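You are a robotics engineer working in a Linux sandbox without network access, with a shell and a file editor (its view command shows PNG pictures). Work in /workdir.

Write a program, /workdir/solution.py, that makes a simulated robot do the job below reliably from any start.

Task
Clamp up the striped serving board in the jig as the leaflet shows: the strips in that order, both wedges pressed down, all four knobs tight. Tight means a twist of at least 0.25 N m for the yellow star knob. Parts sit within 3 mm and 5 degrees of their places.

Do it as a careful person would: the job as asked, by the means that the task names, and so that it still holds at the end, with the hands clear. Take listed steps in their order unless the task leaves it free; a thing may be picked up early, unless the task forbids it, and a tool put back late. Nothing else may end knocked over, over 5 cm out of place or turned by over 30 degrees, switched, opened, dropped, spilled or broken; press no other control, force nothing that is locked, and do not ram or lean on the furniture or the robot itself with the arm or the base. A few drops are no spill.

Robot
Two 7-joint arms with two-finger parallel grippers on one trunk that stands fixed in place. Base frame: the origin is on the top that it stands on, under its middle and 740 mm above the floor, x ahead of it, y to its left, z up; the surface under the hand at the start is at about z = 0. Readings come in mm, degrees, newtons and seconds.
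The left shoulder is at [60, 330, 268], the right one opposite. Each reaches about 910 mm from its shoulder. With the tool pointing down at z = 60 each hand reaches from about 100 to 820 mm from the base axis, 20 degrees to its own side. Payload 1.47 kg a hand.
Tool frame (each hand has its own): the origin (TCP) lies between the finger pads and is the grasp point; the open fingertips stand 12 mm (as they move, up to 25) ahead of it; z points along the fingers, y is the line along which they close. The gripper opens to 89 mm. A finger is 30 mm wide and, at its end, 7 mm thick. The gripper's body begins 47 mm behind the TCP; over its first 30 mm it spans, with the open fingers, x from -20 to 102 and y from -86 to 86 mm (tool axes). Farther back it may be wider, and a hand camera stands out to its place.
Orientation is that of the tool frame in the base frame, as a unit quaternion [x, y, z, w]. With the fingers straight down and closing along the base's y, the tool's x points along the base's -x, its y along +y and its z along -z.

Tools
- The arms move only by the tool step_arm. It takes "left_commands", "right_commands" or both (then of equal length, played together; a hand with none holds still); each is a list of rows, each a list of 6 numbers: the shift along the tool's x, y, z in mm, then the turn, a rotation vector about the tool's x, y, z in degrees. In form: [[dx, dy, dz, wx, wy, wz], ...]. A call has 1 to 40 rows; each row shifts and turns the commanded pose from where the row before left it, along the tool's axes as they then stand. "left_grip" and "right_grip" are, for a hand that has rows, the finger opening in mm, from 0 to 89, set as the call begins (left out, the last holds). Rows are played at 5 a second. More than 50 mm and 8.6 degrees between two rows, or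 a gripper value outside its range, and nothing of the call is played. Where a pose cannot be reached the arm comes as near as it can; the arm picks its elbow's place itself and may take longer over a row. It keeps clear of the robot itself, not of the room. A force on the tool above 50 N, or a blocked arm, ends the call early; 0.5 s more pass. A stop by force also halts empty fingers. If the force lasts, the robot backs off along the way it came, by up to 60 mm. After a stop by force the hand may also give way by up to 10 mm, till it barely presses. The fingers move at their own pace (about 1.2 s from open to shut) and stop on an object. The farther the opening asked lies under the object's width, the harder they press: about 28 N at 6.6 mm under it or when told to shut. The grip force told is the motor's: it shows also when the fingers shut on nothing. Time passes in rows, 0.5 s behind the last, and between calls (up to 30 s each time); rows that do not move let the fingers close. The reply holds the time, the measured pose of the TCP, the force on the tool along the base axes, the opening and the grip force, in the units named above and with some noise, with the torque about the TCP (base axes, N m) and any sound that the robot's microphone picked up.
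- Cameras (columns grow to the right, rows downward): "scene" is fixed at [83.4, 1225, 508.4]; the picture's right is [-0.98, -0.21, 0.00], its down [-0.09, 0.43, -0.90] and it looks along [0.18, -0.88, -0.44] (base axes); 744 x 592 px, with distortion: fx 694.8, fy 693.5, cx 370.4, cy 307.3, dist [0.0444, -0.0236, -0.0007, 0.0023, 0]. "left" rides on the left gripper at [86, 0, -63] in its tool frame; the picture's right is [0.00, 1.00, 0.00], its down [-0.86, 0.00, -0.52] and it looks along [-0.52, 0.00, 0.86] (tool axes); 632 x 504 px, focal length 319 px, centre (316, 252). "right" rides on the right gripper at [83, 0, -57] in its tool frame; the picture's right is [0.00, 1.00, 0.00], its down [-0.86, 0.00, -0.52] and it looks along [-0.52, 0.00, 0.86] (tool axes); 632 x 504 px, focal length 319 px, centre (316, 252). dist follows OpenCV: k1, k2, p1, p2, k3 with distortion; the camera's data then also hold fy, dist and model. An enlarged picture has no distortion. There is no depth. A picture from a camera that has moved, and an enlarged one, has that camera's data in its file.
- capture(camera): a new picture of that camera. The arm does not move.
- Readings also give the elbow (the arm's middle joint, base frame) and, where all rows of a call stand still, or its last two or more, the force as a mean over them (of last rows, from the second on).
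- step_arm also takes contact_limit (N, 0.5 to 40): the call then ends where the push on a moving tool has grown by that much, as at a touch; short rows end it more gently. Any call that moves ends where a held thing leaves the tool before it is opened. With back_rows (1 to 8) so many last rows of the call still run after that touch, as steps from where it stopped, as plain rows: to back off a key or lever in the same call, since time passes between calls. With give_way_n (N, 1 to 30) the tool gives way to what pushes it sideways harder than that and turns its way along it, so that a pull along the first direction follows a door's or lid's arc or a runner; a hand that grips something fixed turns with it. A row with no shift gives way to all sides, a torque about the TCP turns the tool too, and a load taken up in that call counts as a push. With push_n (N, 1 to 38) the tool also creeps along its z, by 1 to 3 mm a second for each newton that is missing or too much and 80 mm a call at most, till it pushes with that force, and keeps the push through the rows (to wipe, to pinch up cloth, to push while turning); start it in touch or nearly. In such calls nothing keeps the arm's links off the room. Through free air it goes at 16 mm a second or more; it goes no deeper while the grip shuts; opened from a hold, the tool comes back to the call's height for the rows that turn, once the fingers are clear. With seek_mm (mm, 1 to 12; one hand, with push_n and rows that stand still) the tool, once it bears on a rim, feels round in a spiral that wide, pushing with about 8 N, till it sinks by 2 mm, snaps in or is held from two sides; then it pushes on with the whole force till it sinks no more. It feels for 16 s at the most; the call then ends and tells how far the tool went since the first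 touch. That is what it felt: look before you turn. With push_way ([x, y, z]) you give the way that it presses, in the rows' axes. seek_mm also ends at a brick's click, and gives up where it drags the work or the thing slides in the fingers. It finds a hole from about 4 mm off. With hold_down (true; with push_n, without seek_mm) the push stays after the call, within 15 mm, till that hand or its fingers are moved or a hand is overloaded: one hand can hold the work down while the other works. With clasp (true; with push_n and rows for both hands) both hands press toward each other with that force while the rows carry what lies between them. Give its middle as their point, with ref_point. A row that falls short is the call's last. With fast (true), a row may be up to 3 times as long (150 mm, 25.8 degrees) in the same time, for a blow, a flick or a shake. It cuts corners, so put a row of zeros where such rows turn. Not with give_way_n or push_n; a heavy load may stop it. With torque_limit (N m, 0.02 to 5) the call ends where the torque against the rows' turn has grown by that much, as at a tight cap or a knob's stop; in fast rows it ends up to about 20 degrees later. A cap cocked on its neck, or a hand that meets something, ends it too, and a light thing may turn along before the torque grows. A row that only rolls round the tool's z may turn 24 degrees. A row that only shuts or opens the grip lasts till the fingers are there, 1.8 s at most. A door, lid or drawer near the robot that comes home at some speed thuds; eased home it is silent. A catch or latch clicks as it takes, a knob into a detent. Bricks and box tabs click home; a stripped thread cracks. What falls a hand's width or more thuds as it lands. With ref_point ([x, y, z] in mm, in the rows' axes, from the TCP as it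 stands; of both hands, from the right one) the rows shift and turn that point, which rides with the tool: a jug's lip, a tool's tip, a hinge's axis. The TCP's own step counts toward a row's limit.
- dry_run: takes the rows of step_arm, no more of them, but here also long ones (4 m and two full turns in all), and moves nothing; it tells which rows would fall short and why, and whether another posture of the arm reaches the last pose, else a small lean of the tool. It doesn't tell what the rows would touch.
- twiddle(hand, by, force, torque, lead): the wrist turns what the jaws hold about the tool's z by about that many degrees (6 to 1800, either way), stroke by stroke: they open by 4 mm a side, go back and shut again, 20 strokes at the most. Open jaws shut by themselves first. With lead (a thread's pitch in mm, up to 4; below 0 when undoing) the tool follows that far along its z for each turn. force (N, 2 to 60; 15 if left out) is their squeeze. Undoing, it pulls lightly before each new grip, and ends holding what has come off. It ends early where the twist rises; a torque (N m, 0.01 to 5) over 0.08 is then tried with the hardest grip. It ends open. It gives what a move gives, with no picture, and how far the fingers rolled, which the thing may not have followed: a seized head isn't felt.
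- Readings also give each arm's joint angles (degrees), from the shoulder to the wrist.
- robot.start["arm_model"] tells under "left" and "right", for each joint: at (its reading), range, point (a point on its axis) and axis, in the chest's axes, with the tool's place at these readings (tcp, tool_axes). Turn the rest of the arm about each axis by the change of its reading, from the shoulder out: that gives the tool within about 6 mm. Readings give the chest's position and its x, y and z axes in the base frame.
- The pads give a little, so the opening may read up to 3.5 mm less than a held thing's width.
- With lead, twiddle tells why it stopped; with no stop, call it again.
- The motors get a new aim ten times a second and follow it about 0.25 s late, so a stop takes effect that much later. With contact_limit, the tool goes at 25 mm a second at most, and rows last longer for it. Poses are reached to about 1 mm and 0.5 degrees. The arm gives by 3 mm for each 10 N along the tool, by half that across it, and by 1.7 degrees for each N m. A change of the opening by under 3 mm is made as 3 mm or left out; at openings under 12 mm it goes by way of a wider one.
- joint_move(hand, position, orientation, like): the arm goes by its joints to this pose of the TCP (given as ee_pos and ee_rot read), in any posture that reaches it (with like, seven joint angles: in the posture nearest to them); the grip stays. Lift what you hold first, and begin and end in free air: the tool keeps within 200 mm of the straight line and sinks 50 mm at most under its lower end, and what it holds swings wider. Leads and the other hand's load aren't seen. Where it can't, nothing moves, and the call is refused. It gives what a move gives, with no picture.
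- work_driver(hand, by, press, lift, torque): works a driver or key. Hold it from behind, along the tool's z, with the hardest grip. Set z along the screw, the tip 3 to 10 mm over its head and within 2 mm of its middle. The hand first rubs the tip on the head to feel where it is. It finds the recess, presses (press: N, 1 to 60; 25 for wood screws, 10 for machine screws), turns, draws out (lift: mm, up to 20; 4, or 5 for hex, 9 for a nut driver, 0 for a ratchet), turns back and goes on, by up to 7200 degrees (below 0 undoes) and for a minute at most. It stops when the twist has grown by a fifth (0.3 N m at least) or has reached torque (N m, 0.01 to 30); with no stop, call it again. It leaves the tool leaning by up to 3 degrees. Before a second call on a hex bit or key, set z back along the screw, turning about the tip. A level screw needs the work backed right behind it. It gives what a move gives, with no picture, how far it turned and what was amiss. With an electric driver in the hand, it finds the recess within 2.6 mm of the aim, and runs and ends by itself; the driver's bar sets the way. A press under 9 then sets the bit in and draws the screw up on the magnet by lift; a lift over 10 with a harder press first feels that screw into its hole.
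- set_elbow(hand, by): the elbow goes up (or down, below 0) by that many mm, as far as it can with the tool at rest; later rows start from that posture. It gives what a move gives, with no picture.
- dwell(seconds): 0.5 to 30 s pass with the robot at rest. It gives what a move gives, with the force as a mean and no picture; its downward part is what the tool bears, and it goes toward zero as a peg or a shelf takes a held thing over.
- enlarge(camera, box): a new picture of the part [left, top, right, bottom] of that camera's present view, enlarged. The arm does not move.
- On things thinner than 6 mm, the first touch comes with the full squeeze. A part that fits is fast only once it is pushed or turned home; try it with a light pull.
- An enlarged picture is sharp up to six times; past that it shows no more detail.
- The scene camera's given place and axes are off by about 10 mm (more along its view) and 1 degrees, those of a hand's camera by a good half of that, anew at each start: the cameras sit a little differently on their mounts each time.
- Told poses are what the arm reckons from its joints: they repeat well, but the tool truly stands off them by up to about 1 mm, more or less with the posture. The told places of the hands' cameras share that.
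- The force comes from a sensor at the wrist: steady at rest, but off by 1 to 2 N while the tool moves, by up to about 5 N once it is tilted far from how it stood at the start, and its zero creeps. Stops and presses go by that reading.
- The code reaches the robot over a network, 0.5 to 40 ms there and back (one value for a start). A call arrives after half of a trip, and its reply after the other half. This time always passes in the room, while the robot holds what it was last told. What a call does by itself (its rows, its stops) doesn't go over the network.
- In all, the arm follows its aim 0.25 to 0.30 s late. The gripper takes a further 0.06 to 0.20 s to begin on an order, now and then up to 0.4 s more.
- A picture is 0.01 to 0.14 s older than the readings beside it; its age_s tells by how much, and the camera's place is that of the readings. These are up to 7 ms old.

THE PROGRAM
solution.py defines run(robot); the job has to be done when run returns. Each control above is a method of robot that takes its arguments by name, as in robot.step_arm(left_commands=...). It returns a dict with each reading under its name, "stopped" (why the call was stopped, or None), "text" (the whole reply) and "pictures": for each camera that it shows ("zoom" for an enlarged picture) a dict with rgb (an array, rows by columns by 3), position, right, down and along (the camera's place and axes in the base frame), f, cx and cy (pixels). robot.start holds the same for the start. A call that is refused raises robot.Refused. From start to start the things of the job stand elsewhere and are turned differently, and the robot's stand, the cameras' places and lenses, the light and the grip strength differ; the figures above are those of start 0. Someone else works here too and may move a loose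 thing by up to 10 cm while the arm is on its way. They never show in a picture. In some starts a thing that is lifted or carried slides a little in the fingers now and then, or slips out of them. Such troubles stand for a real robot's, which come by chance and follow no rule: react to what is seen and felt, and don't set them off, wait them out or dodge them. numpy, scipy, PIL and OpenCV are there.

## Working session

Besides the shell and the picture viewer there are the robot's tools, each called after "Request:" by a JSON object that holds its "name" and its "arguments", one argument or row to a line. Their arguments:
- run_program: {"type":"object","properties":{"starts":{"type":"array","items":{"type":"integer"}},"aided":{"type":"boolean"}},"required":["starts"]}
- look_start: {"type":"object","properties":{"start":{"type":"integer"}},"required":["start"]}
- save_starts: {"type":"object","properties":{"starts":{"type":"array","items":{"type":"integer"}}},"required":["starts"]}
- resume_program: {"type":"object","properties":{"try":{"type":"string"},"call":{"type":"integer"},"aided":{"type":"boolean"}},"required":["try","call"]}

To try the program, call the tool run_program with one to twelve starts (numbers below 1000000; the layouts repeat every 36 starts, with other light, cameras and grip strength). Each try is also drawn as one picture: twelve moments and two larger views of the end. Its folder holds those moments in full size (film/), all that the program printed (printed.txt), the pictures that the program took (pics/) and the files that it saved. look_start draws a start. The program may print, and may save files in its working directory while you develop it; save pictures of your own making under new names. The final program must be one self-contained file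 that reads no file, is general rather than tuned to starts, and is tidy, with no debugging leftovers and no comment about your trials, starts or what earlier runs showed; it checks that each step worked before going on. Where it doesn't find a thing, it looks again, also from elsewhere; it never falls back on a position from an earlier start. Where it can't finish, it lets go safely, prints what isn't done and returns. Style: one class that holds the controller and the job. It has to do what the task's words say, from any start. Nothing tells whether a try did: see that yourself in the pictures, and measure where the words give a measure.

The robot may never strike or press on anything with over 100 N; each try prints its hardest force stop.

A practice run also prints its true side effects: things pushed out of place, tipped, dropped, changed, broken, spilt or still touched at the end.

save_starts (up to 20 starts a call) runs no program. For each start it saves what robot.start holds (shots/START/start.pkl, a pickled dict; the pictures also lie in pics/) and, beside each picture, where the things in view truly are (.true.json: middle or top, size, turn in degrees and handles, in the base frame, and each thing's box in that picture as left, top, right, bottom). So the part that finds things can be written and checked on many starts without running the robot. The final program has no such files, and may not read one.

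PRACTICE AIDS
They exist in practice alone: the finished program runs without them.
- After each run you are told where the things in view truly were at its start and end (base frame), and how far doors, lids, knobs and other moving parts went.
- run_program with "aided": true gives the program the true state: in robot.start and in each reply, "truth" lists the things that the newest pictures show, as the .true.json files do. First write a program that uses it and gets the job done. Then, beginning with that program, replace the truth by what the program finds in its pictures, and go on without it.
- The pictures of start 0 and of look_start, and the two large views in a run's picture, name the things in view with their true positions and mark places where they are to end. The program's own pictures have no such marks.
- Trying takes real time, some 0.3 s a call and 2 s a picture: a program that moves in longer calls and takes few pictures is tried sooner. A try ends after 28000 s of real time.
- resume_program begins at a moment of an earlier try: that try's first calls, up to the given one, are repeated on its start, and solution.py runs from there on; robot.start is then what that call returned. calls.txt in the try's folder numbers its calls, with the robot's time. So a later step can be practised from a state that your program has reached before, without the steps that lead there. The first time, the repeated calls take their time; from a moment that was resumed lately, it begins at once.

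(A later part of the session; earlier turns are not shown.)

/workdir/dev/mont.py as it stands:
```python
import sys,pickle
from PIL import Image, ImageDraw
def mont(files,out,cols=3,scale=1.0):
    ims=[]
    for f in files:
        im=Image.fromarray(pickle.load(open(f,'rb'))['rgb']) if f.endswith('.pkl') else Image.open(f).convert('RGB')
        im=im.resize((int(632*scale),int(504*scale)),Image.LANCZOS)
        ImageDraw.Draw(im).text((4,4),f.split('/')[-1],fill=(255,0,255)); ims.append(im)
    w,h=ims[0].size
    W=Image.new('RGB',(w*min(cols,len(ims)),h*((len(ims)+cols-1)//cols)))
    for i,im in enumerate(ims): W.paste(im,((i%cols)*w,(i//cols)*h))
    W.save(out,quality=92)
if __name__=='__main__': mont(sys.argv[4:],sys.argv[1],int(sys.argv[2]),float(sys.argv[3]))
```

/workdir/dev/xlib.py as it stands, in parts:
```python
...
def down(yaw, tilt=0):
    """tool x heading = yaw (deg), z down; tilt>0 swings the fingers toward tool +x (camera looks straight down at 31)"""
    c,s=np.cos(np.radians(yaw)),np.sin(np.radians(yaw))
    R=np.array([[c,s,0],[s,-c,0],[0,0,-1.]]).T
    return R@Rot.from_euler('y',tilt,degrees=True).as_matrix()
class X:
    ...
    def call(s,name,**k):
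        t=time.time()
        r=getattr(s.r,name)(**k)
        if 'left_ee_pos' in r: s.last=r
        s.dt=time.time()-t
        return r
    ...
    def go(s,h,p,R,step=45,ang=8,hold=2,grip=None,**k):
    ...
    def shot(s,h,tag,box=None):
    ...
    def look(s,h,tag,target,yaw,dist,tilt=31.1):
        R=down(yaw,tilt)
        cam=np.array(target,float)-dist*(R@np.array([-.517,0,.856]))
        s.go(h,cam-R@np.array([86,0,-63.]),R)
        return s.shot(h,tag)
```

View /workdir/pics/m.jpg

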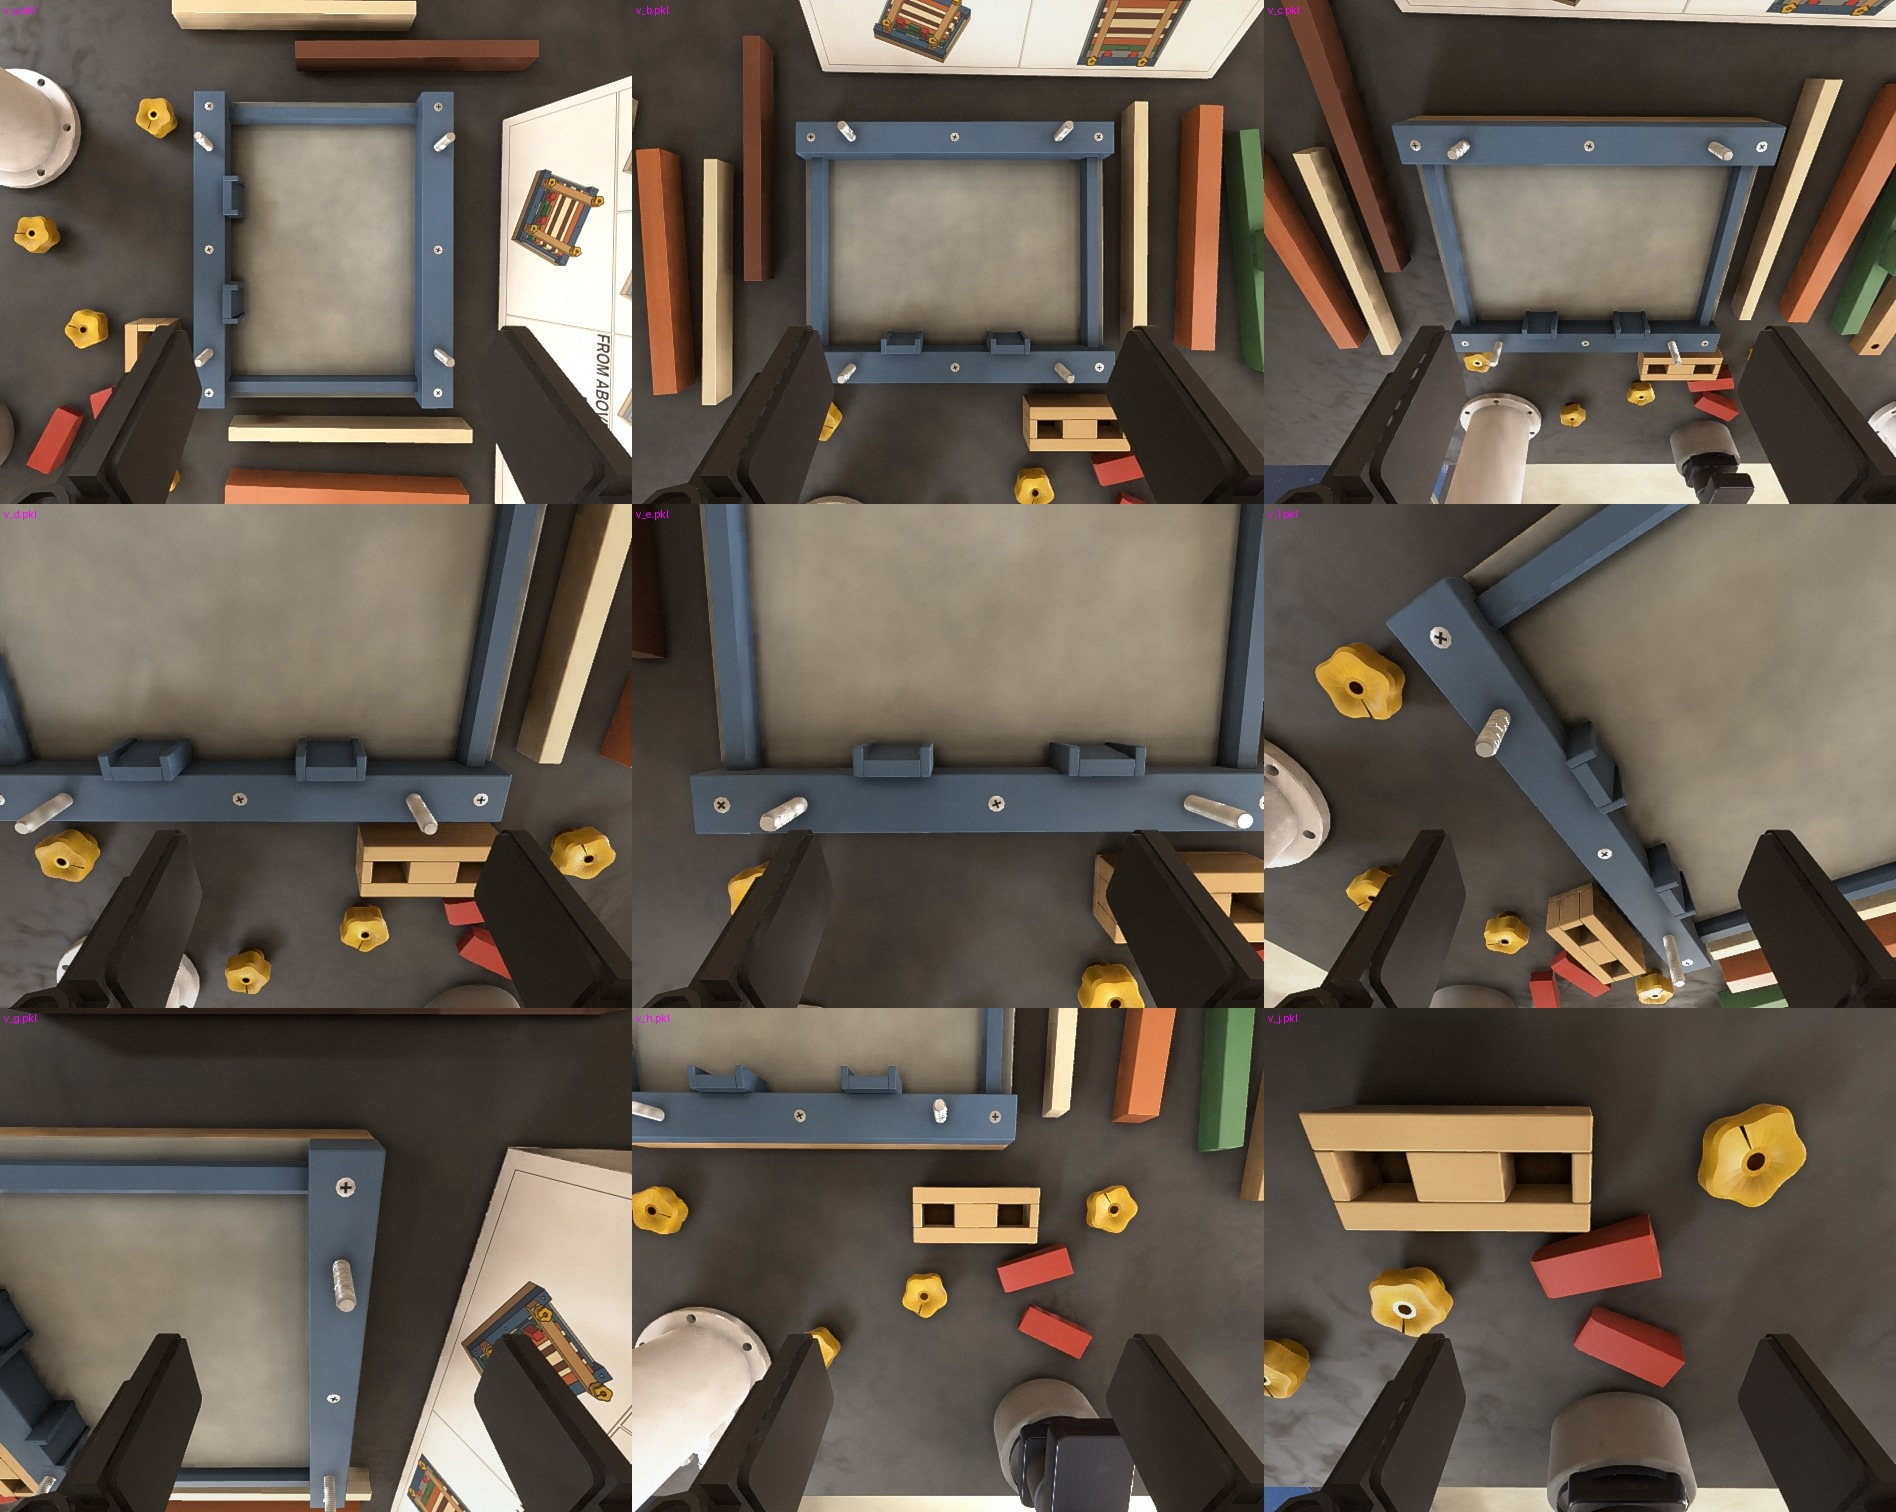

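```bash
cd /workdir; cat > dev/cal0.py <<'E'
import pickle,numpy as np,cv2,glob,sys
from scipy.optimize import least_squares
from scipy.spatial.transform import Rotation as Rot
np.set_printoptions(suppress=True,precision=2,linewidth=150)
V=[pickle.load(open(f,'rb')) for f in sorted(glob.glob('runs/005_start0/v_*.pkl'))]
def axes(v): return np.array([v['right'],v['down'],v['along']]).T
M0=np.array([[0,1,0],[-.856,0,-.517],[-.517,0,.856]]).T
def cam(v,m,mode):
    A=axes(v); Rt=A@M0.T
    p=(v['tcp']+Rt@np.array([86,0,-63.]) if mode==0 else v['position'])+Rt@m[:3]
    return p,A@Rot.from_rotvec(m[3:6],degrees=True).as_matrix()
def proj(v,m,mode,P):
    p,A=cam(v,m,mode);c=(P-p)@A
    return c[...,:2]/c[...,2:]*v['f']+[v['cx'],v['cy']],c[...,2]
S=np.array([[387+y,200-x,45.] for x in(-135,0,135) for y in(-108,108)])
obs=[]
for i,v in enumerate(V):
    uv,z=proj(v,np.zeros(6),1,S)
    im=v['rgb'].astype(float)
    for j in range(6):
        u=uv[j]; r=int(14*319/z[j])+2
        if z[j]<50 or not(r<u[0]<632-r and r<u[1]<504-r):continue
        x0,y0=int(u[0])-r,int(u[1])-r
        w=im[y0:y0+2*r,x0:x0+2*r]
        b=(w[...,2]-w[...,0])/(w.sum(2)+30)
        if np.median(b)<.08: continue
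        m=(b<np.median(b)*.5).astype(np.uint8)
        n,l,st,ce=cv2.connectedComponentsWithStats(m)
        ex=np.pi*(4*319/z[j])**2
        for k in range(1,n):
            if .4*ex<st[k,4]<1.6*ex and st[k,0]>0 and st[k,1]>0 and st[k,0]+st[k,2]<2*r and st[k,1]+st[k,3]<2*r:
                obs.append((i,j,ce[k]+[x0,y0]));break
print(len(obs))
for mode in(0,1):
  for off in (0,.5):
    def res(x): return np.concatenate([proj(V[i],x[:6],mode,x[6:].reshape(6,3)[j])[0]-u-off for i,j,u in obs])
    r=least_squares(res,np.r_[np.zeros(6),S.ravel()],loss='soft_l1',f_scale=.5)
    print(mode,off,r.x[:6],np.sqrt(np.mean(r.fun**2)),np.median(abs(r.fun)));print(r.x[6:].reshape(6,3)-[387,200,0])
    if off==.5: print([(i,j,tuple(np.round(e,1).tolist())) for (i,j,u),e in zip(obs,r.fun.reshape(-1,2))])
E
python3 dev/cal0.py
```

```text
3
0 0 [ 0.51 -5.71  0.83 -1.16 -0.53  1.99] 2.5702404090368584e-07 2.4008585342016886e-08
[[-108.    135.     45.  ]
 [ 108.    135.     45.  ]
 [-108.      0.     45.  ]
 [ 106.97   -1.61   48.09]
 [-107.6  -139.11   45.55]
 [ 108.   -135.     45.  ]]
0 0.5 [ 0.52 -5.71  0.85 -1.08 -0.61  1.99] 4.741610294437494e-07 4.4198145587870385e-08
[[-108.    135.     45.  ]
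 [ 108.    135.     45.  ]
 [-108.      0.     45.  ]
 [ 106.97   -1.61   48.1 ]
 [-107.59 -139.12   45.56]
 [ 108.   -135.     45.  ]]
[(1, 3, (-0.0, 0.0)), (2, 3, (0.0, -0.0)), (7, 4, (0.0, 0.0))]
1 0 [ 0.36 -4.71  0.8  -1.46 -0.55  1.82] 3.0514871016477447e-07 2.7599014629231533e-08
[[-108.    135.     45.  ]
 [ 108.    135.     45.  ]
 [-108.      0.     45.  ]
 [ 106.77   -1.17   48.04]
 [-107.2  -138.56   45.58]
 [ 108.   -135.     45.  ]]
1 0.5 [ 0.37 -4.73  0.81 -1.38 -0.63  1.79] 6.724318907017191e-08 6.0472018503787694e-09
[[-108.    135.     45.  ]
 [ 108.    135.     45.  ]
 [-108.      0.     45.  ]
 [ 106.75   -1.19   48.04]
 [-107.19 -138.56   45.58]
 [ 108.   -135.     45.  ]]
[(1, 3, (0.0, -0.0)), (2, 3, (-0.0, 0.0)), (7, 4, (-0.0, -0.0))]
```

```bash
cd /workdir; python3 - <<'E'
import re
s=open('dev/cal0.py').read()
s=s.replace("if np.median(b)<.08: continue","if np.median(b)<.04: continue").replace("r=int(14*319/z[j])+2","r=int(16*319/z[j])+2")
s=s.replace("m=(b<np.median(b)*.5).astype(np.uint8)","m=(b<np.percentile(b,70)*.5).astype(np.uint8)")
s=s.replace("        n,l,st,ce","        print(i,j,np.round(u),np.median(b).round(2),m.sum(),int(np.pi*(4*319/z[j])**2))\n        n,l,st,ce")
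open('dev/cal0.py','w').write(s)
E
python3 dev/cal0.py | head -60
```

```text
0 0 [206. 115.] 0.07 276 51
0 1 [425. 115.] 0.08 260 51
0 2 [207. 252.] 0.07 309 51
0 3 [425. 251.] 0.09 403 51
0 4 [207. 388.] 0.07 468 50
0 5 [425. 387.] 0.08 271 50
1 1 [180. 146.] 0.08 260 51
1 2 [317. 364.] 0.07 236 51
1 3 [317. 145.] 0.09 192 51
1 4 [455. 364.] 0.06 262 51
1 5 [454. 144.] 0.08 167 51
2 0 [202. 339.] 0.05 213 36
2 1 [154. 152.] 0.07 369 73
2 2 [317. 339.] 0.06 89 36
2 3 [318. 152.] 0.09 406 73
2 4 [432. 339.] 0.06 128 36
2 5 [481. 152.] 0.07 344 73
3 2 [236. 293.] 0.07 528 135
3 4 [458. 293.] 0.07 573 135
4 0 [100. 301.] 0.06 507 170
4 2 [349. 300.] 0.08 451 169
4 4 [596. 298.] 0.05 1356 168
5 0 [174. 148.] 0.07 1509 271
5 2 [326. 342.] 0.06 660 131
6 1 [323. 185.] 0.06 1363 244
6 3 [320. 379.] 0.06 865 111
7 2 [169. 120.] 0.07 525 91
7 4 [352. 120.] 0.09 514 91
8 0 [117. 121.] 0.06 793 150
8 2 [351. 120.] 0.08 618 150
8 4 [584. 120.] 0.07 802 150
16
0 0 [-6.75 -7.46  6.66  0.13  0.27 -0.19] 0.13743689475816284 0.0596141960176908
[[-108.27  134.95   50.21]
 [ 108.1   134.89   50.9 ]
 [-107.81   -0.15   50.95]
 [ 108.15    0.04   51.11]
 [-108.12 -135.17   50.45]
 [ 108.   -135.     45.  ]]
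0 0.5 [-6.77 -7.5   6.73  0.2   0.2  -0.19] 0.13328366856497292 0.0704616662238493
[[-108.28  134.97   50.24]
 [ 108.1   134.9    51.01]
 [-107.83   -0.14   50.93]
 [ 108.13    0.01   51.04]
 [-108.13 -135.19   50.37]
 [ 108.   -135.     45.  ]]
[(0, 0, (-0.1, 0.2)), (0, 4, (0.0, -0.0)), (1, 3, (0.1, -0.5)), (2, 0, (-0.0, 0.0)), (2, 1, (0.0, 0.0)), (2, 2, (0.0, 0.1)), (2, 3, (-0.0, 0.1)), (2, 4, (0.1, 0.0)), (3, 2, (0.1, -0.1)), (4, 0, (-0.1, 0.2)), (4, 2, (-0.2, 0.0)), (5, 0, (0.1, -0.1)), (5, 2, (0.0, 0.1)), (6, 1, (0.0, -0.0)), (6, 3, (-0.2, -0.1)), (7, 4, (-0.0, 0.0))]
1 0 [-7.21 -7.81  7.67  0.16  0.34 -0.16] 0.07824626835660754 0.04670774532809219
[[-106.61  135.73   50.  ]
 [ 109.39  135.69   50.69]
 [-106.44    0.86   50.22]
 [ 109.5     1.06   50.72]
 [-106.51 -133.93   50.36]
 [ 108.   -135.     45.  ]]
1 0.5 [-7.23 -7.85  7.73  0.23  0.27 -0.16] 0.07631242084768888 0.06158981833792154
[[-106.63  135.75   50.02]
 [ 109.39  135.71   50.8 ]
 [-106.45    0.86   50.21]
 [ 109.48    1.03   50.66]
 [-106.52 -133.95   50.28]
```

```bash
cd /workdir; cat dev/xlib.py - > solution.py <<'E'
def run(robot):
    x=X(robot)
    x.go('right',[400,-250,350],down(180))
    x.go('left',[400,400,300],down(90))
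    x.look('left','a',[387,200,30],90,330)
    x.look('left','b',[387,200,30],0,330,10)
    x.look('left','c',[300,250,40],0,200,-15)
    x.shot('left','c1',[240,190,392,311])
    x.look('left','d',[300,250,40],90,200,-25)
    x.shot('left','d1',[240,190,392,311])
    x.look('left','e',[300,250,40],90,170,25)
    x.shot('left','e1',[240,190,392,311])
    x.look('left','f',[470,70,40],90,220,-25)
    x.shot('left','f1',[200,160,432,345])
    x.look('left','g',[490,330,40],90,180,10)
    x.shot('left','g1',[200,160,432,345])
    x.look('left','h',[490,330,40],60,180,-25)
    x.shot('left','h1',[200,160,432,345])
    x.go('left',[400,250,200],down(0),grip=0)
    x.shot('left','shut')
    for p in ([400,250],[495,250],[387,333]):
        x.go('left',p+[110],down(0))
        r=x.call('step_arm',left_commands=[[0,0,5,0,0,0]]*22,contact_limit=4)
        print(r['text'])
        r=x.call('dwell',seconds=.5)
        print(r['left_ee_pos'],r['left_mean force'])
        x.go('left',p+[110],down(0))
    x.go('left',[560,420,110],down(0))
    x.go('left',[560,470,50],down(0))
    r=x.call('step_arm',left_commands=[[0,0,5,0,0,0]]*22,contact_limit=4)
    r=x.call('dwell',seconds=.5)
    print(r['left_ee_pos'],r['left_mean force'])
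    x.go('left',[500,470,200],down(0),grip=89)
    x.go('right',[400,-250,300],down(90))
    x.look('right','r1',[387,-150,10],90,300,20)
    x.look('right','r2',[389,-115,30],90,250,-20)
    x.look('right','r3',[400,-400+30,10],90,200,20)
    x.look('right','r4',[347+108,-175,18],90,160,25)
    x.shot('right','r41',[240,190,392,311])
    x.look('right','r5',[215,-39,10],-60,200,-25)
    x.shot('right','r51',[240,190,392,311])
    x.look('right','r6',[215,-39,10],-60,180,25)
    x.shot('right','r61',[240,190,392,311])
E
```

```text
(no output)
```

Request:
{"name": "run_program", "arguments": {
  "starts": [0]
}}

```text
start 0: the program ran to its end; ended at 75 s after 59 calls; force stops 2, the hardest at 54 N; side effects: none; picture: runs/006_start0/film.png
truly, at the start (base frame, mm): clamping jig middle [387.0, 200.0, 40.0], turned -90.0 degrees; cherry strip middle [368.0, 503.0, 13.0], turned 4.0 degrees; narrow maple strip middle [416.0, 10.0, 13.0], turned -1.0 degrees; walnut strip middle [483.0, 406.0, 13.0], turned 0.0 degrees; wide maple strip middle [432.0, 579.0, 13.0], turned -9.0 degrees; walnut strip middle [274.0, 700.0, 13.0], turned -20.0 degrees; narrow maple strip middle [357.0, 449.0, 13.0], turned 0.0 degrees; cherry strip middle [412.0, -58.0, 13.0], turned -2.0 degrees; pressure bar middle [389.0, -115.0, 22.0], turned 5.0 degrees; wedge middle [163.0, 21.0, 7.0], turned 20.0 degrees; oak clamping bar middle [347.0, -175.0, 9.0], turned 89.0 degrees; wedge middle [104.0, -1.0, 7.0], turned -24.0 degrees; oak clamping bar middle [449.0, -289.0, 9.0], turned -112.0 degrees; yellow star knob middle [140.0, 117.0, 11.0], turned 166.0 degrees; yellow star knob middle [212.0, 339.0, 11.0], turned -106.0 degrees; yellow star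 knob middle [215.0, -39.0, 11.0], turned 39.0 degrees
truly, at the end (base frame, mm): clamping jig middle [387.0, 200.0, 40.0], turned -90.0 degrees; cherry strip middle [368.0, 503.0, 13.0], turned 4.0 degrees; narrow maple strip middle [416.0, 10.0, 13.0], turned -1.0 degrees; walnut strip middle [483.0, 406.0, 13.0], turned 0.0 degrees; wide maple strip middle [432.0, 579.0, 13.0], turned -9.0 degrees; walnut strip middle [274.0, 700.0, 13.0], turned -20.0 degrees; narrow maple strip middle [357.0, 449.0, 13.0], turned 0.0 degrees; cherry strip middle [412.0, -58.0, 13.0], turned -2.0 degrees; pressure bar middle [389.0, -115.0, 22.0], turned 5.0 degrees; wedge middle [163.0, 21.0, 7.0], turned 20.0 degrees; oak clamping bar middle [347.0, -175.0, 9.0], turned 89.0 degrees; wedge middle [104.0, -1.0, 7.0], turned -24.0 degrees; oak clamping bar middle [449.0, -289.0, 9.0], turned -112.0 degrees; yellow star knob middle [140.0, 117.0, 11.0], turned 166.0 degrees; yellow star knob middle [212.0, 339.0, 11.0], turned -106.0 degrees; yellow star knob middle [215.0, -39.0, 11.0], turned 39.0 degrees
1] [-0.24, 0.65, 0.83]
go left [500. 470. 200.] err [-0.9  0.9 -0.1] [-0.34 -0.23 -0.11] stop None t 56.2 q [-67.2, 0.1, 49.3, 121.7, 0.3, 58.2, -18.2] F [0.5, 0.0, 0.0] T [0.01, 0.09, 0.0] o 88.8 0.1 dt 1.1
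go right [ 400. -250.  300.] err [0.4 0.5 0.6] [ 0.08  0.08 -0.16] stop None t 59.6 q [9.2, -25.2, 3.3, 129.2, 1.6, 76.0, -78.1] F [-0.2, 0.0, 0.1] T [0.01, -0.02, 0.01] o 88.8 0.1 dt 1.5
go right [ 387.  -151.4  215.7] err [-0.6 -0.9 -0.3] [-0.13  0.01 -0.08] stop None t 61.2 q [17.6, -23.2, 1.3, 144.7, 24.0, 54.2, -84.5] F [-0.4, -0.1, -0.2] T [0.02, -0.07, -0.01] o 88.8 0.1 dt 0.9
  shot r1 mount [ 82.   -0.  -57.2] [-5.168e-01  3.000e-04  8.561e-01] [-0.0011  1.     -0.001 ] dt 0.9
go right [389.  -22.7 157.1] err [ 0.2  0.7 -0.1] [ 0.13 -0.44  0.32] stop None t 63.1 q [25.1, 13.5, 26.2, 112.6, -19.5, 72.1, -29.9] F [-0.1, -0.2, -0.1] T [0.03, 0.0, 0.0] o 88.8 0.1 dt 0.9
  shot r2 mount [ 82.2   0.  -57. ] [-0.5186 -0.001   0.855 ] [-1.2e-03  1.0e+00  4.0e-04] dt 0.8
go right [ 400.  -390.7  117.6] err [-1.2 -0.4  1.2] [-0.05  0.38  0.15] stop None t 65.9 q [1.6, -9.2, -21.7, 146.1, 19.6, 51.6, -123.2] F [-0.2, 0.0, -0.1] T [0.01, -0.03, -0.01] o 88.8 0.0 dt 1.2
  shot r3 mount [ 82.1  -0.  -57.6] [-5.166e-01 -4.000e-04  8.562e-01] [-1.1e-03  1.0e+00 -1.0e-04] dt 1.0
go right [ 455.  -209.2   83.6] err [ 0.9  0.4 -0.1] [-0.17  0.18 -0.04] stop None t 67.8 q [16.1, 3.7, -7.9, 141.2, 41.9, 39.4, -115.6] F [-0.6, -0.2, -0.1] T [0.03, -0.08, -0.04] o 88.8 0.1 dt 0.9
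  shot r4 mount [ 82.5   0.1 -57.4] [-5.174e-01  5.000e-04  8.558e-01] [-7.0e-04  1.0e+00 -1.1e-03] dt 0.5
  shot r41 mount [ 82.4   0.1 -57.4] [-5.174e-01  5.000e-04  8.558e-01] [-8.0e-04  1.0e+00 -1.1e-03] dt 0.4
go right [245.7 -92.3 100.7] err [ 0.9  0.7 -0. ] [ 0.14 -0.12 -0.15] stop None t 72.8 q [21.0, -22.3, 19.0, 162.9, 48.1, 45.0, 62.1] F [-0.3, -0.1, 0.0] T [0.01, -0.05, -0.02] o 88.8 0.0 dt 2.3
  shot r5 mount [ 83.3   0.6 -57.4] [-0.5166 -0.0016  0.8563] [-0.0013  0.9999  0.0011] dt 0.8
  shot r51 mount [ 83.3   0.6 -57.4] [-0.5166 -0.0016  0.8563] [-0.0012  1.      0.0011] dt 0.5
go right [199.  -11.2  95.5] err [-0.7  0.  -0.1] [ 0.06  0.01 -0.11] stop None t 75.3 q [-2.1, 18.2, 80.6, 135.1, -36.1, 68.4, 162.8] F [-0.1, 0.2, -0.1] T [-0.03, -0.01, 0.0] o 88.8 0.0 dt 1.1
  shot r6 mount [ 83.1   0.7 -57.3] [-5.164e-01  3.000e-04  8.564e-01] [ 2.e-04  1.e+00 -3.e-04] dt 0.6
  shot r61 mount [ 83.1   0.7 -57.3] [-5.164e-01  3.000e-04  8.564e-01] [ 2.e-04  1.e+00 -3.e-04] dt 0.5
```

```bash
cd /workdir; grep -v -e shot -e '^right_' -e chest -e elbow runs/006_start0/printed.txt | cut -c1-260 | head -70; cd runs/006_start0; python3 ../../dev/mont.py ../../pics/m.jpg 3 1 v_c1.pkl v_d1.pkl v_e1.pkl v_f1.pkl v_g1.pkl v_h1.pkl v_r41.pkl v_r51.pkl v_r61.pkl v_r2.pkl v_shut.pkl v_d.pkl
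```

```text
go right [ 400. -250.  350.] err [ 0.1 -0.1 -0.3] [0. 0. 0.] stop None t 2.4 q [24.9, -25.2, -9.0, 120.9, -3.9, 84.1, -162.8] F [0.1, 0.2, -0.1] T [-0.02, 0.02, 0.0] o 88.8 0.1 dt 1.3
go left [400. 400. 300.] err [-0.6  0.5 -0.2] [ 0.16 -0.    0.16] stop None t 5.8 q [-33.3, -27.3, 17.5, 129.7, 8.0, 76.6, 70.5] F [0.1, 0.2, 0.3] T [-0.02, 0.02, 0.0] o 88.8 0.1 dt 1.5
go left [387.  159.1 261.6] err [-1.  -0.2  1.1] [-0.26  0.02 -0.08] stop None t 7.9 q [-40.2, -24.7, 72.5, 119.2, -3.6, 83.9, 118.2] F [0.2, 0.1, 0.2] T [-0.01, 0.03, -0.01] o 88.8 0.0 dt 1.3
go left [432.2 200.  260.8] err [ 0.5 -0.5 -0.5] [ 0.34 -0.33  0.03] stop None t 11.3 q [-2.7, -24.7, 21.3, 136.6, 6.4, 56.9, 14.5] F [0.0, 0.0, 0.0] T [0.0, 0.0, 0.0] o 88.8 0.0 dt 1.6
go left [344.8 250.  140. ] err [-0.6 -0.2  0.2] [-0.14  0.29 -0.21] stop None t 13.1 q [-3.5, -15.4, 16.3, 145.8, 8.3, 64.3, 6.9] F [0.2, 0.2, 0.3] T [-0.02, 0.02, 0.02] o 88.8 0.2 dt 0.8
go left [300.  311.5 130.7] err [ 0.5  0.6 -0.6] [-0.08 -0.04  0.18] stop None t 16.4 q [-22.2, -35.2, 6.6, 165.9, 32.1, 61.3, 54.4] F [0.0, 0.0, 0.2] T [0.01, -0.01, 0.04] o 88.8 0.0 dt 1.5
go left [300.  216.8 115.6] err [-0.4 -1.1  0.4] [-0.01  0.14  0.11] stop None t 18.8 q [-23.4, -38.2, 65.0, 154.5, 15.1, 59.6, 112.1] F [0.0, 0.2, 0.5] T [-0.05, 0.01, -0.03] o 88.8 0.1 dt 1.1
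go left [470.  148.1 141.9] err [0.1 0.5 0.8] [-0.07  0.18 -0.29] stop None t 21.2 q [-29.7, -0.2, 44.6, 135.3, 36.2, 44.3, 78.5] F [-0.1, 0.4, -0.1] T [-0.06, -0.01, 0.04] o 88.8 0.1 dt 1.1
go left [490.  321.1 130.9] err [-0.6 -0.4 -0.1] [-0.1  -0.17  0.07] stop None t 23.2 q [-33.5, 1.2, 38.8, 133.3, -14.5, 47.5, 105.4] F [0.0, 0.1, 0.2] T [-0.02, 0.0, -0.01] o 88.8 0.0 dt 0.9
go left [512.4 368.9 119.6] err [-0.6  0.4  0.5] [ 0.02 -0.16  0.15] stop None t 25.3 q [-48.8, 21.4, 38.6, 113.7, 6.3, 65.7, 46.5] F [0.0, 0.1, 0.1] T [0.01, 0.0, 0.04] o 88.8 0.0 dt 1.0
go left [400. 250. 200.] err [0.6 0.1 0.3] [ 0.11  0.11 -0.11] stop None t 28.1 q [-34.9, -30.1, 43.8, 142.0, 22.8, 62.9, -6.3] F [0.0, 0.0, 0.0] T [0.0, 0.01, 0.0] o 0.0 21.5 dt 1.4
go left [400. 250. 110.] err [-0.5 -1.   0.1] [ 0.11  0.11 -0.11] stop None t 29.7 q [-37.3, -18.6, 51.8, 150.3, 21.2, 43.6, -2.8] F [0.1, 0.2, 0.4] T [-0.03, 0.03, 0.01] o 0.0 21.4 dt 0.8
time_s: 32.8
left_ee_pos: [400.7, 248.8, 52.7]
left_ee_rot: [1.0, -0.002, -0.001, 0.0]
left_contact_force: [0.0, -0.8, 0.6]
left_torque: [0.07, 0.01, 0.0]
left_opening: 0.5
left_grasp_force: 0.7
left_joint angles: [-47.4, -4.1, 61.9, 153.2, 7.4, 29.1, 7.8]
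left joints allow a turn about the tool's z of: [180.0, -210.0]
stops so far: 1, the hardest at 54 N
stopped in row 14 (left hand): the force on the tool passed its limit at 54 N (the readings are from after the stop); the commanded pose is now the measured one
[401.6, 249.4, 52.5] [-0.33, 0.11, 1.65]
go left [400. 250. 110.] err [-0.9 -0.9  0.1] [ 0.11  0.11 -0.11] stop None t 35.2 q [-38.4, -19.2, 53.0, 150.4, 22.2, 43.8, -3.6] F [0.1, 0.2, -0.1] T [-0.02, 0.02, 0.0] o 0.0 0.1 dt 0.7
go left [495. 250. 110.] err [ 0.5  0.1 -0.3] [ 0.11 -0.23 -0.11] stop None t 36.7 q [-47.8, 9.2, 58.6, 132.3, -11.7, 43.3, 19.0] F [0.3, 0.1, -0.1] T [-0.02, 0.04, 0.0] o 0.0 0.0 dt 1.0
time_s: 39.0
left_ee_pos: [495.3, 251.0, 74.9]
left_ee_rot: [1.0, -0.001, 0.001, -0.001]
left_contact_force: [-0.7, 1.1, 3.1]
left_torque: [0.01, 0.11, -0.02]
left_opening: 6.0
left_grasp_force: 0.1
left_joint angles: [-45.0, 16.2, 55.2, 133.2, -21.5, 39.3, 25.9]
left joints allow a turn about the tool's z of: [230.0, -160.0]
stops so far: 2, the hardest at 54 N
stopped in row 9 (left hand): the force on the tool passed its limit at 50 N (the readings are from after the stop); the commanded pose is now the measured one
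[495.3, 250.4, 75.1] [-0.13, 0.82, 1.6]
go left [495. 250. 110.] err [-0.3  0.1 -0.7] [ 0.11 -0.11 -0.11] stop None t 41.1 q [-49.5, 9.7, 60.4, 132.3, -12.5, 43.4, 19.6] F [0.3, 0.3, 0.2] T [-0.04, 0.06, 0.0] o 6.0 0.0 dt 0.6
go left [387. 333. 110.] err [ 0.2 -0.8 -0.2] [-0.11  0.23  0.34] stop None t 42.9 q [-46.1, -23.2, 47.5, 154.2, 24.5, 44.8, -18.7] F [0.2, 0.2, 0.2] T [-0.02, 0.03, 0.0] o 6.0 0.0 dt 1.0
time_s: 45.7
left_ee_pos: [387.3, 333.3, 62.7]
left_ee_rot: [1.0, 0.003, -0.002, 0.001]
left_contact_force: [0.3, 0.1, 0.7]
left_torque: [0.01, 0.01, 0.0]
left_opening: 6.0
left_grasp_force: 0.2
left_joint angles: [-52.4, -13.1, 55.1, 156.8, 20.4, 32.6, -15.1]
left joints allow a turn about the tool's z of: [170.0, -220.0]
stops so far: 2, the hardest at 54 N
stopped in row 12 (left hand): the force on the tool changed by as much as was asked; the commanded pose now lies on the row's line, as far along as the tool got
[387.2, 333.2, 62.7] [0.28, 0.27, 0.65]
go left [387. 333. 110.] err [-0.1 -0.8 -0.2] [-0.11 -0.11 -0.11] stop None t 48.0 q [-46.4, -23.6, 47.9, 154.4, 25.2, 44.7, -19.6] F [0.2, 0.1, -0.2] T [-0.01, 0.03, 0.0] o 6.0 0.0 dt 0.9
go left [560. 420. 110.] err [-0.2  0.5 -0.2] [-0.11 -0.11 -0.11] stop None t 50.0 q [-54.7, 22.5, 47.4, 117.0, -21.7, 49.3, 5.0] F [0.2, 0.2, 0.4] T [-0.03, 0.04, 0.0] o 6.0 0.1 dt 0.9
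go left [560. 470.  50.] err [-0.2  0.   0.2] [0.34 0.34 0.11] stop None t 51.4 q [-52.9, 30.8, 39.7, 115.5, -28.9, 43.8, 4.4] F [0.1, 0.4, 0.2] T [-0.06, 0.02, 0.0] o 6.0 0.0 dt 0.6
[560.2, 469.5, 25.1] [-0.24, 0.65, 0.83]
go left [500. 470. 200.] err [-0.9  0.9 -0.1] [-0.34 -0.23 -0.11] stop None t 56.2 q [-67.2, 0.1, 49.3, 121.7, 0.3, 58.2, -18.2] F [0.5, 0.0, 0.0] T [0.01, 0.09, 0.0] o 88.8 0.1 dt 1.1
go right [ 400. -250.  300.] err [0.4 0.5 0.6] [ 0.08  0.08 -0.16] stop None t 59.6 q [9.2, -25.2, 3.3, 129.2, 1.6, 76.0, -78.1] F [-0.2, 0.0, 0.1] T [0.01, -0.02, 0.01] o 88.8 0.1 dt 1.5
go right [ 387.  -151.4  215.7] err [-0.6 -0.9 -0.3] [-0.13  0.01 -0.08] stop None t 61.2 q [17.6, -23.2, 1.3, 144.7, 24.0, 54.2, -84.5] F [-0.4, -0.1, -0.2] T [0.02, -0.07, -0.01] o 88.8 0.1 dt 0.9
go right [389.  -22.7 157.1] err [ 0.2  0.7 -0.1] [ 0.13 -0.44  0.32] stop None t 63.1 q [25.1, 13.5, 26.2, 112.6, -19.5, 72.1, -29.9] F [-0.1, -0.2, -0.1] T [0.03, 0.0, 0.0] o 88.8 0.1 dt 0.9
go right [ 400.  -390.7  117.6] err [-1.2 -0.4  1.2] [-0.05  0.38  0.15] stop None t 65.9 q [1.6, -9.2, -21.7, 146.1, 19.6, 51.6, -123.2] F [-0.2, 0.0, -0.1] T [0.01, -0.03, -0.01] o 88.8 0.0 dt 1.2
go right [ 455.  -209.2   83.6] err [ 0.9  0.4 -0.1] [-0.17  0.18 -0.04] stop None t 67.8 q [16.1, 3.7, -7.9, 141.2, 41.9, 39.4, -115.6] F [-0.6, -0.2, -0.1] T [0.03, -0.08, -0.04] o 88.8 0.1 dt 0.9
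go right [245.7 -92.3 100.7] err [ 0.9  0.7 -0. ] [ 0.14 -0.12 -0.15] stop None t 72.8 q [21.0, -22.3, 19.0, 162.9, 48.1, 45.0, 62.1] F [-0.3, -0.1, 0.0] T [0.01, -0.05, -0.02] o 88.8 0.0 dt 2.3
go right [199.  -11.2  95.5] err [-0.7  0.  -0.1] [ 0.06  0.01 -0.11] stop None t 75.3 q [-2.1, 18.2, 80.6, 135.1, -36.1, 68.4, 162.8] F [-0.1, 0.2, -0.1] T [-0.03, -0.01, 0.0] o 88.8 0.0 dt 1.1
```

View /workdir/pics/m.jpg

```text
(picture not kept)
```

```bash
cd /workdir
cat > dev/meas.py <<'E'
import pickle,numpy as np,cv2,glob,sys
from scipy.optimize import least_squares
from scipy.spatial.transform import Rotation as Rot
np.set_printoptions(suppress=True,precision=2,linewidth=150)
M0=np.array([[0,1,0],[-.856,0,-.517],[-.517,0,.856]]).T
m=np.array([-6.77,-7.5,6.73-.8,.2,.2,-.19])
def L(t,run='006'): return pickle.load(open(f'runs/{run}_start0/v_{t}.pkl','rb'))
def cam(v,m=m):
    A=np.array([v['right'],v['down'],v['along']]).T; Rt=A@M0.T
    return v['tcp']+Rt@(np.array([86,0,-63.])+m[:3]),A@Rot.from_rotvec(m[3:6],degrees=True).as_matrix()
def j2w(P): P=np.array(P,float); return np.stack([387+P[...,1],200-P[...,0],P[...,2]],-1)
def w2j(P): return np.array([200-P[1],P[0]-387,P[2]])
def proj(v,P,m=m):
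    p,A=cam(v,m);c=(P-p)@A
    return c[...,:2]/c[...,2:]*v['f']+[v['cx'],v['cy']]
def hit(v,uv,ax,val):
    p,A=cam(v);d=A@np.array([(uv[0]-v['cx'])/v['f'],(uv[1]-v['cy'])/v['f'],1]);pj=w2j(p);dj=w2j(p+d)-pj
    return pj+dj*(val-pj[ax])/dj[ax]
if __name__=='__main__':
    k=1896/1870
    def H(t,cell,uv,ax,val): print(t,uv,hit(L(t),(uv[0]*k-632*cell[0],uv[1]*k-504*cell[1]),ax,val))
    print('screws');H('d1',(1,0),(847,460),2,50);H('g1',(1,1),(1001,729),2,50);H('h1',(2,1),(1608,760),2,50);H('h1',(2,1),(1812,974),2,50);H('f1',(0,1),(444,783),2,50)
    print('fence');H('c1',(0,0),(100,320),2,50);H('c1',(0,0),(100,436),2,50);H('c1',(0,0),(100,212),1,-93);H('e1',(2,0),(1574,30),2,50);H('e1',(2,0),(1312,30),2,50)
    print('guide top back');H('c1',(0,0),(266,357),1,-93);H('c1',(0,0),(456,356),1,-93);H('c1',(0,0),(232,356),1,-93);H('c1',(0,0),(490,356),1,-93)
    for z in (53,54,55):
        print(z);H('c1',(0,0),(266,321),2,z);H('c1',(0,0),(266,293),2,z);H('e1',(2,0),(1650,128),2,z);H('e1',(2,0),(1703,100),2,z);H('e1',(2,0),(1574,82),2,z);H('e1',(2,0),(1646,362),2,z);H('e1',(2,0),(1574,406),2,z)
    print('ramp foot');H('c1',(0,0),(350,151),2,28);H('e1',(2,0),(1665,200),2,28);H('c1',(0,0),(250,143),2,28)
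    print('rail');H('g1',(1,1),(700,741),2,38);H('g1',(1,1),(700,684),2,38);H('g1',(1,1),(700,671),2,28);H('f1',(0,1),(100,690),2,28);H('f1',(0,1),(100,729),2,38);H('f1',(0,1),(100,751),2,38)
    print('stud');H('d1',(1,0),(790,306),1,-108) ;H('d1',(1,0),(790,306),2,79);H('d1',(1,0),(759,306),2,79);H('h1',(2,1),(1700,971),2,79)
E
python3 dev/meas.py; cd runs/005_start0; python3 -c "
import pickle
from PIL import Image
v=pickle.load(open('v_d.pkl','rb'));a=Image.fromarray(v['rgb']).crop((420,0,600,290)).resize((540,870),Image.LANCZOS)
v=pickle.load(open('v_e.pkl','rb'));b=Image.fromarray(v['rgb']).crop((30,0,210,290)).resize((540,870),Image.LANCZOS)
v=pickle.load(open('../006_start0/v_f1.pkl','rb'));c=Image.fromarray(v['rgb']).crop((300,140,420,333)).resize((540,870),Image.LANCZOS)
W=Image.new('RGB',(1620,870));W.paste(a,(0,0));W.paste(b,(540,0));W.paste(c,(1080,0));W.save('../../pics/m.jpg')"
```

```text
screws
d1 (847, 460) [   2.46 -108.27   50.  ]
g1 (1001, 729) [-134.12  108.11   50.  ]
h1 (1608, 760) [-133.55  107.37   50.  ]
h1 (1812, 974) [  3.56 107.32  50.  ]
f1 (444, 783) [136.84 108.41  50.  ]
fence
c1 (100, 320) [-87.19 -94.67  50.  ]
c1 (100, 436) [ -90.47 -123.03   50.  ]
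c1 (100, 212) [-89.24 -93.    29.36]
e1 (1574, 30) [-73.45 -92.86  50.  ]
e1 (1312, 30) [ -73.32 -122.75   50.  ]
guide top back
c1 (266, 357) [-62.95 -93.    58.31]
c1 (456, 356) [-36.43 -93.    58.18]
c1 (232, 356) [-67.69 -93.    58.12]
c1 (490, 356) [-31.68 -93.    58.19]
53
c1 (266, 321) [-63.02 -91.48  53.  ]
c1 (266, 293) [-62.88 -85.57  53.  ]
e1 (1650, 128) [-62.38 -84.27  53.  ]
e1 (1703, 100) [-65.54 -78.35  53.  ]
e1 (1574, 82) [-67.48 -92.87  53.  ]
e1 (1646, 362) [-35.63 -84.42  53.  ]
e1 (1574, 406) [-30.46 -92.66  53.  ]
54
c1 (266, 321) [-62.97 -90.32  54.  ]
c1 (266, 293) [-62.83 -84.47  54.  ]
e1 (1650, 128) [-62.38 -84.34  54.  ]
e1 (1703, 100) [-65.52 -78.46  54.  ]
e1 (1574, 82) [-67.46 -92.88  54.  ]
e1 (1646, 362) [-35.82 -84.49  54.  ]
e1 (1574, 406) [-30.68 -92.68  54.  ]
55
c1 (266, 321) [-62.92 -89.16  55.  ]
c1 (266, 293) [-62.78 -83.36  55.  ]
e1 (1650, 128) [-62.39 -84.41  55.  ]
e1 (1703, 100) [-65.51 -78.57  55.  ]
e1 (1574, 82) [-67.43 -92.89  55.  ]
e1 (1646, 362) [-36.01 -84.56  55.  ]
e1 (1574, 406) [-30.9  -92.69  55.  ]
ramp foot
c1 (350, 151) [-50.78 -81.66  28.  ]
e1 (1665, 200) [-52.72 -80.41  28.  ]
c1 (250, 143) [-65.65 -80.06  28.  ]
rail
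g1 (700, 741) [-127.02   48.29   38.  ]
g1 (700, 684) [-139.07   49.42   38.  ]
g1 (700, 671) [-138.83   46.9    28.  ]
f1 (100, 690) [128.03  21.91  28.  ]
f1 (100, 729) [130.99  22.71  38.  ]
f1 (100, 751) [140.95  20.66  38.  ]
stud
d1 (790, 306) [ -96.56 -108.     79.39]
d1 (790, 306) [ -95.93 -108.08   79.  ]
d1 (759, 306) [ -95.9  -111.19   79.  ]
h1 (1700, 971) [-94.69 107.39  79.  ]
```

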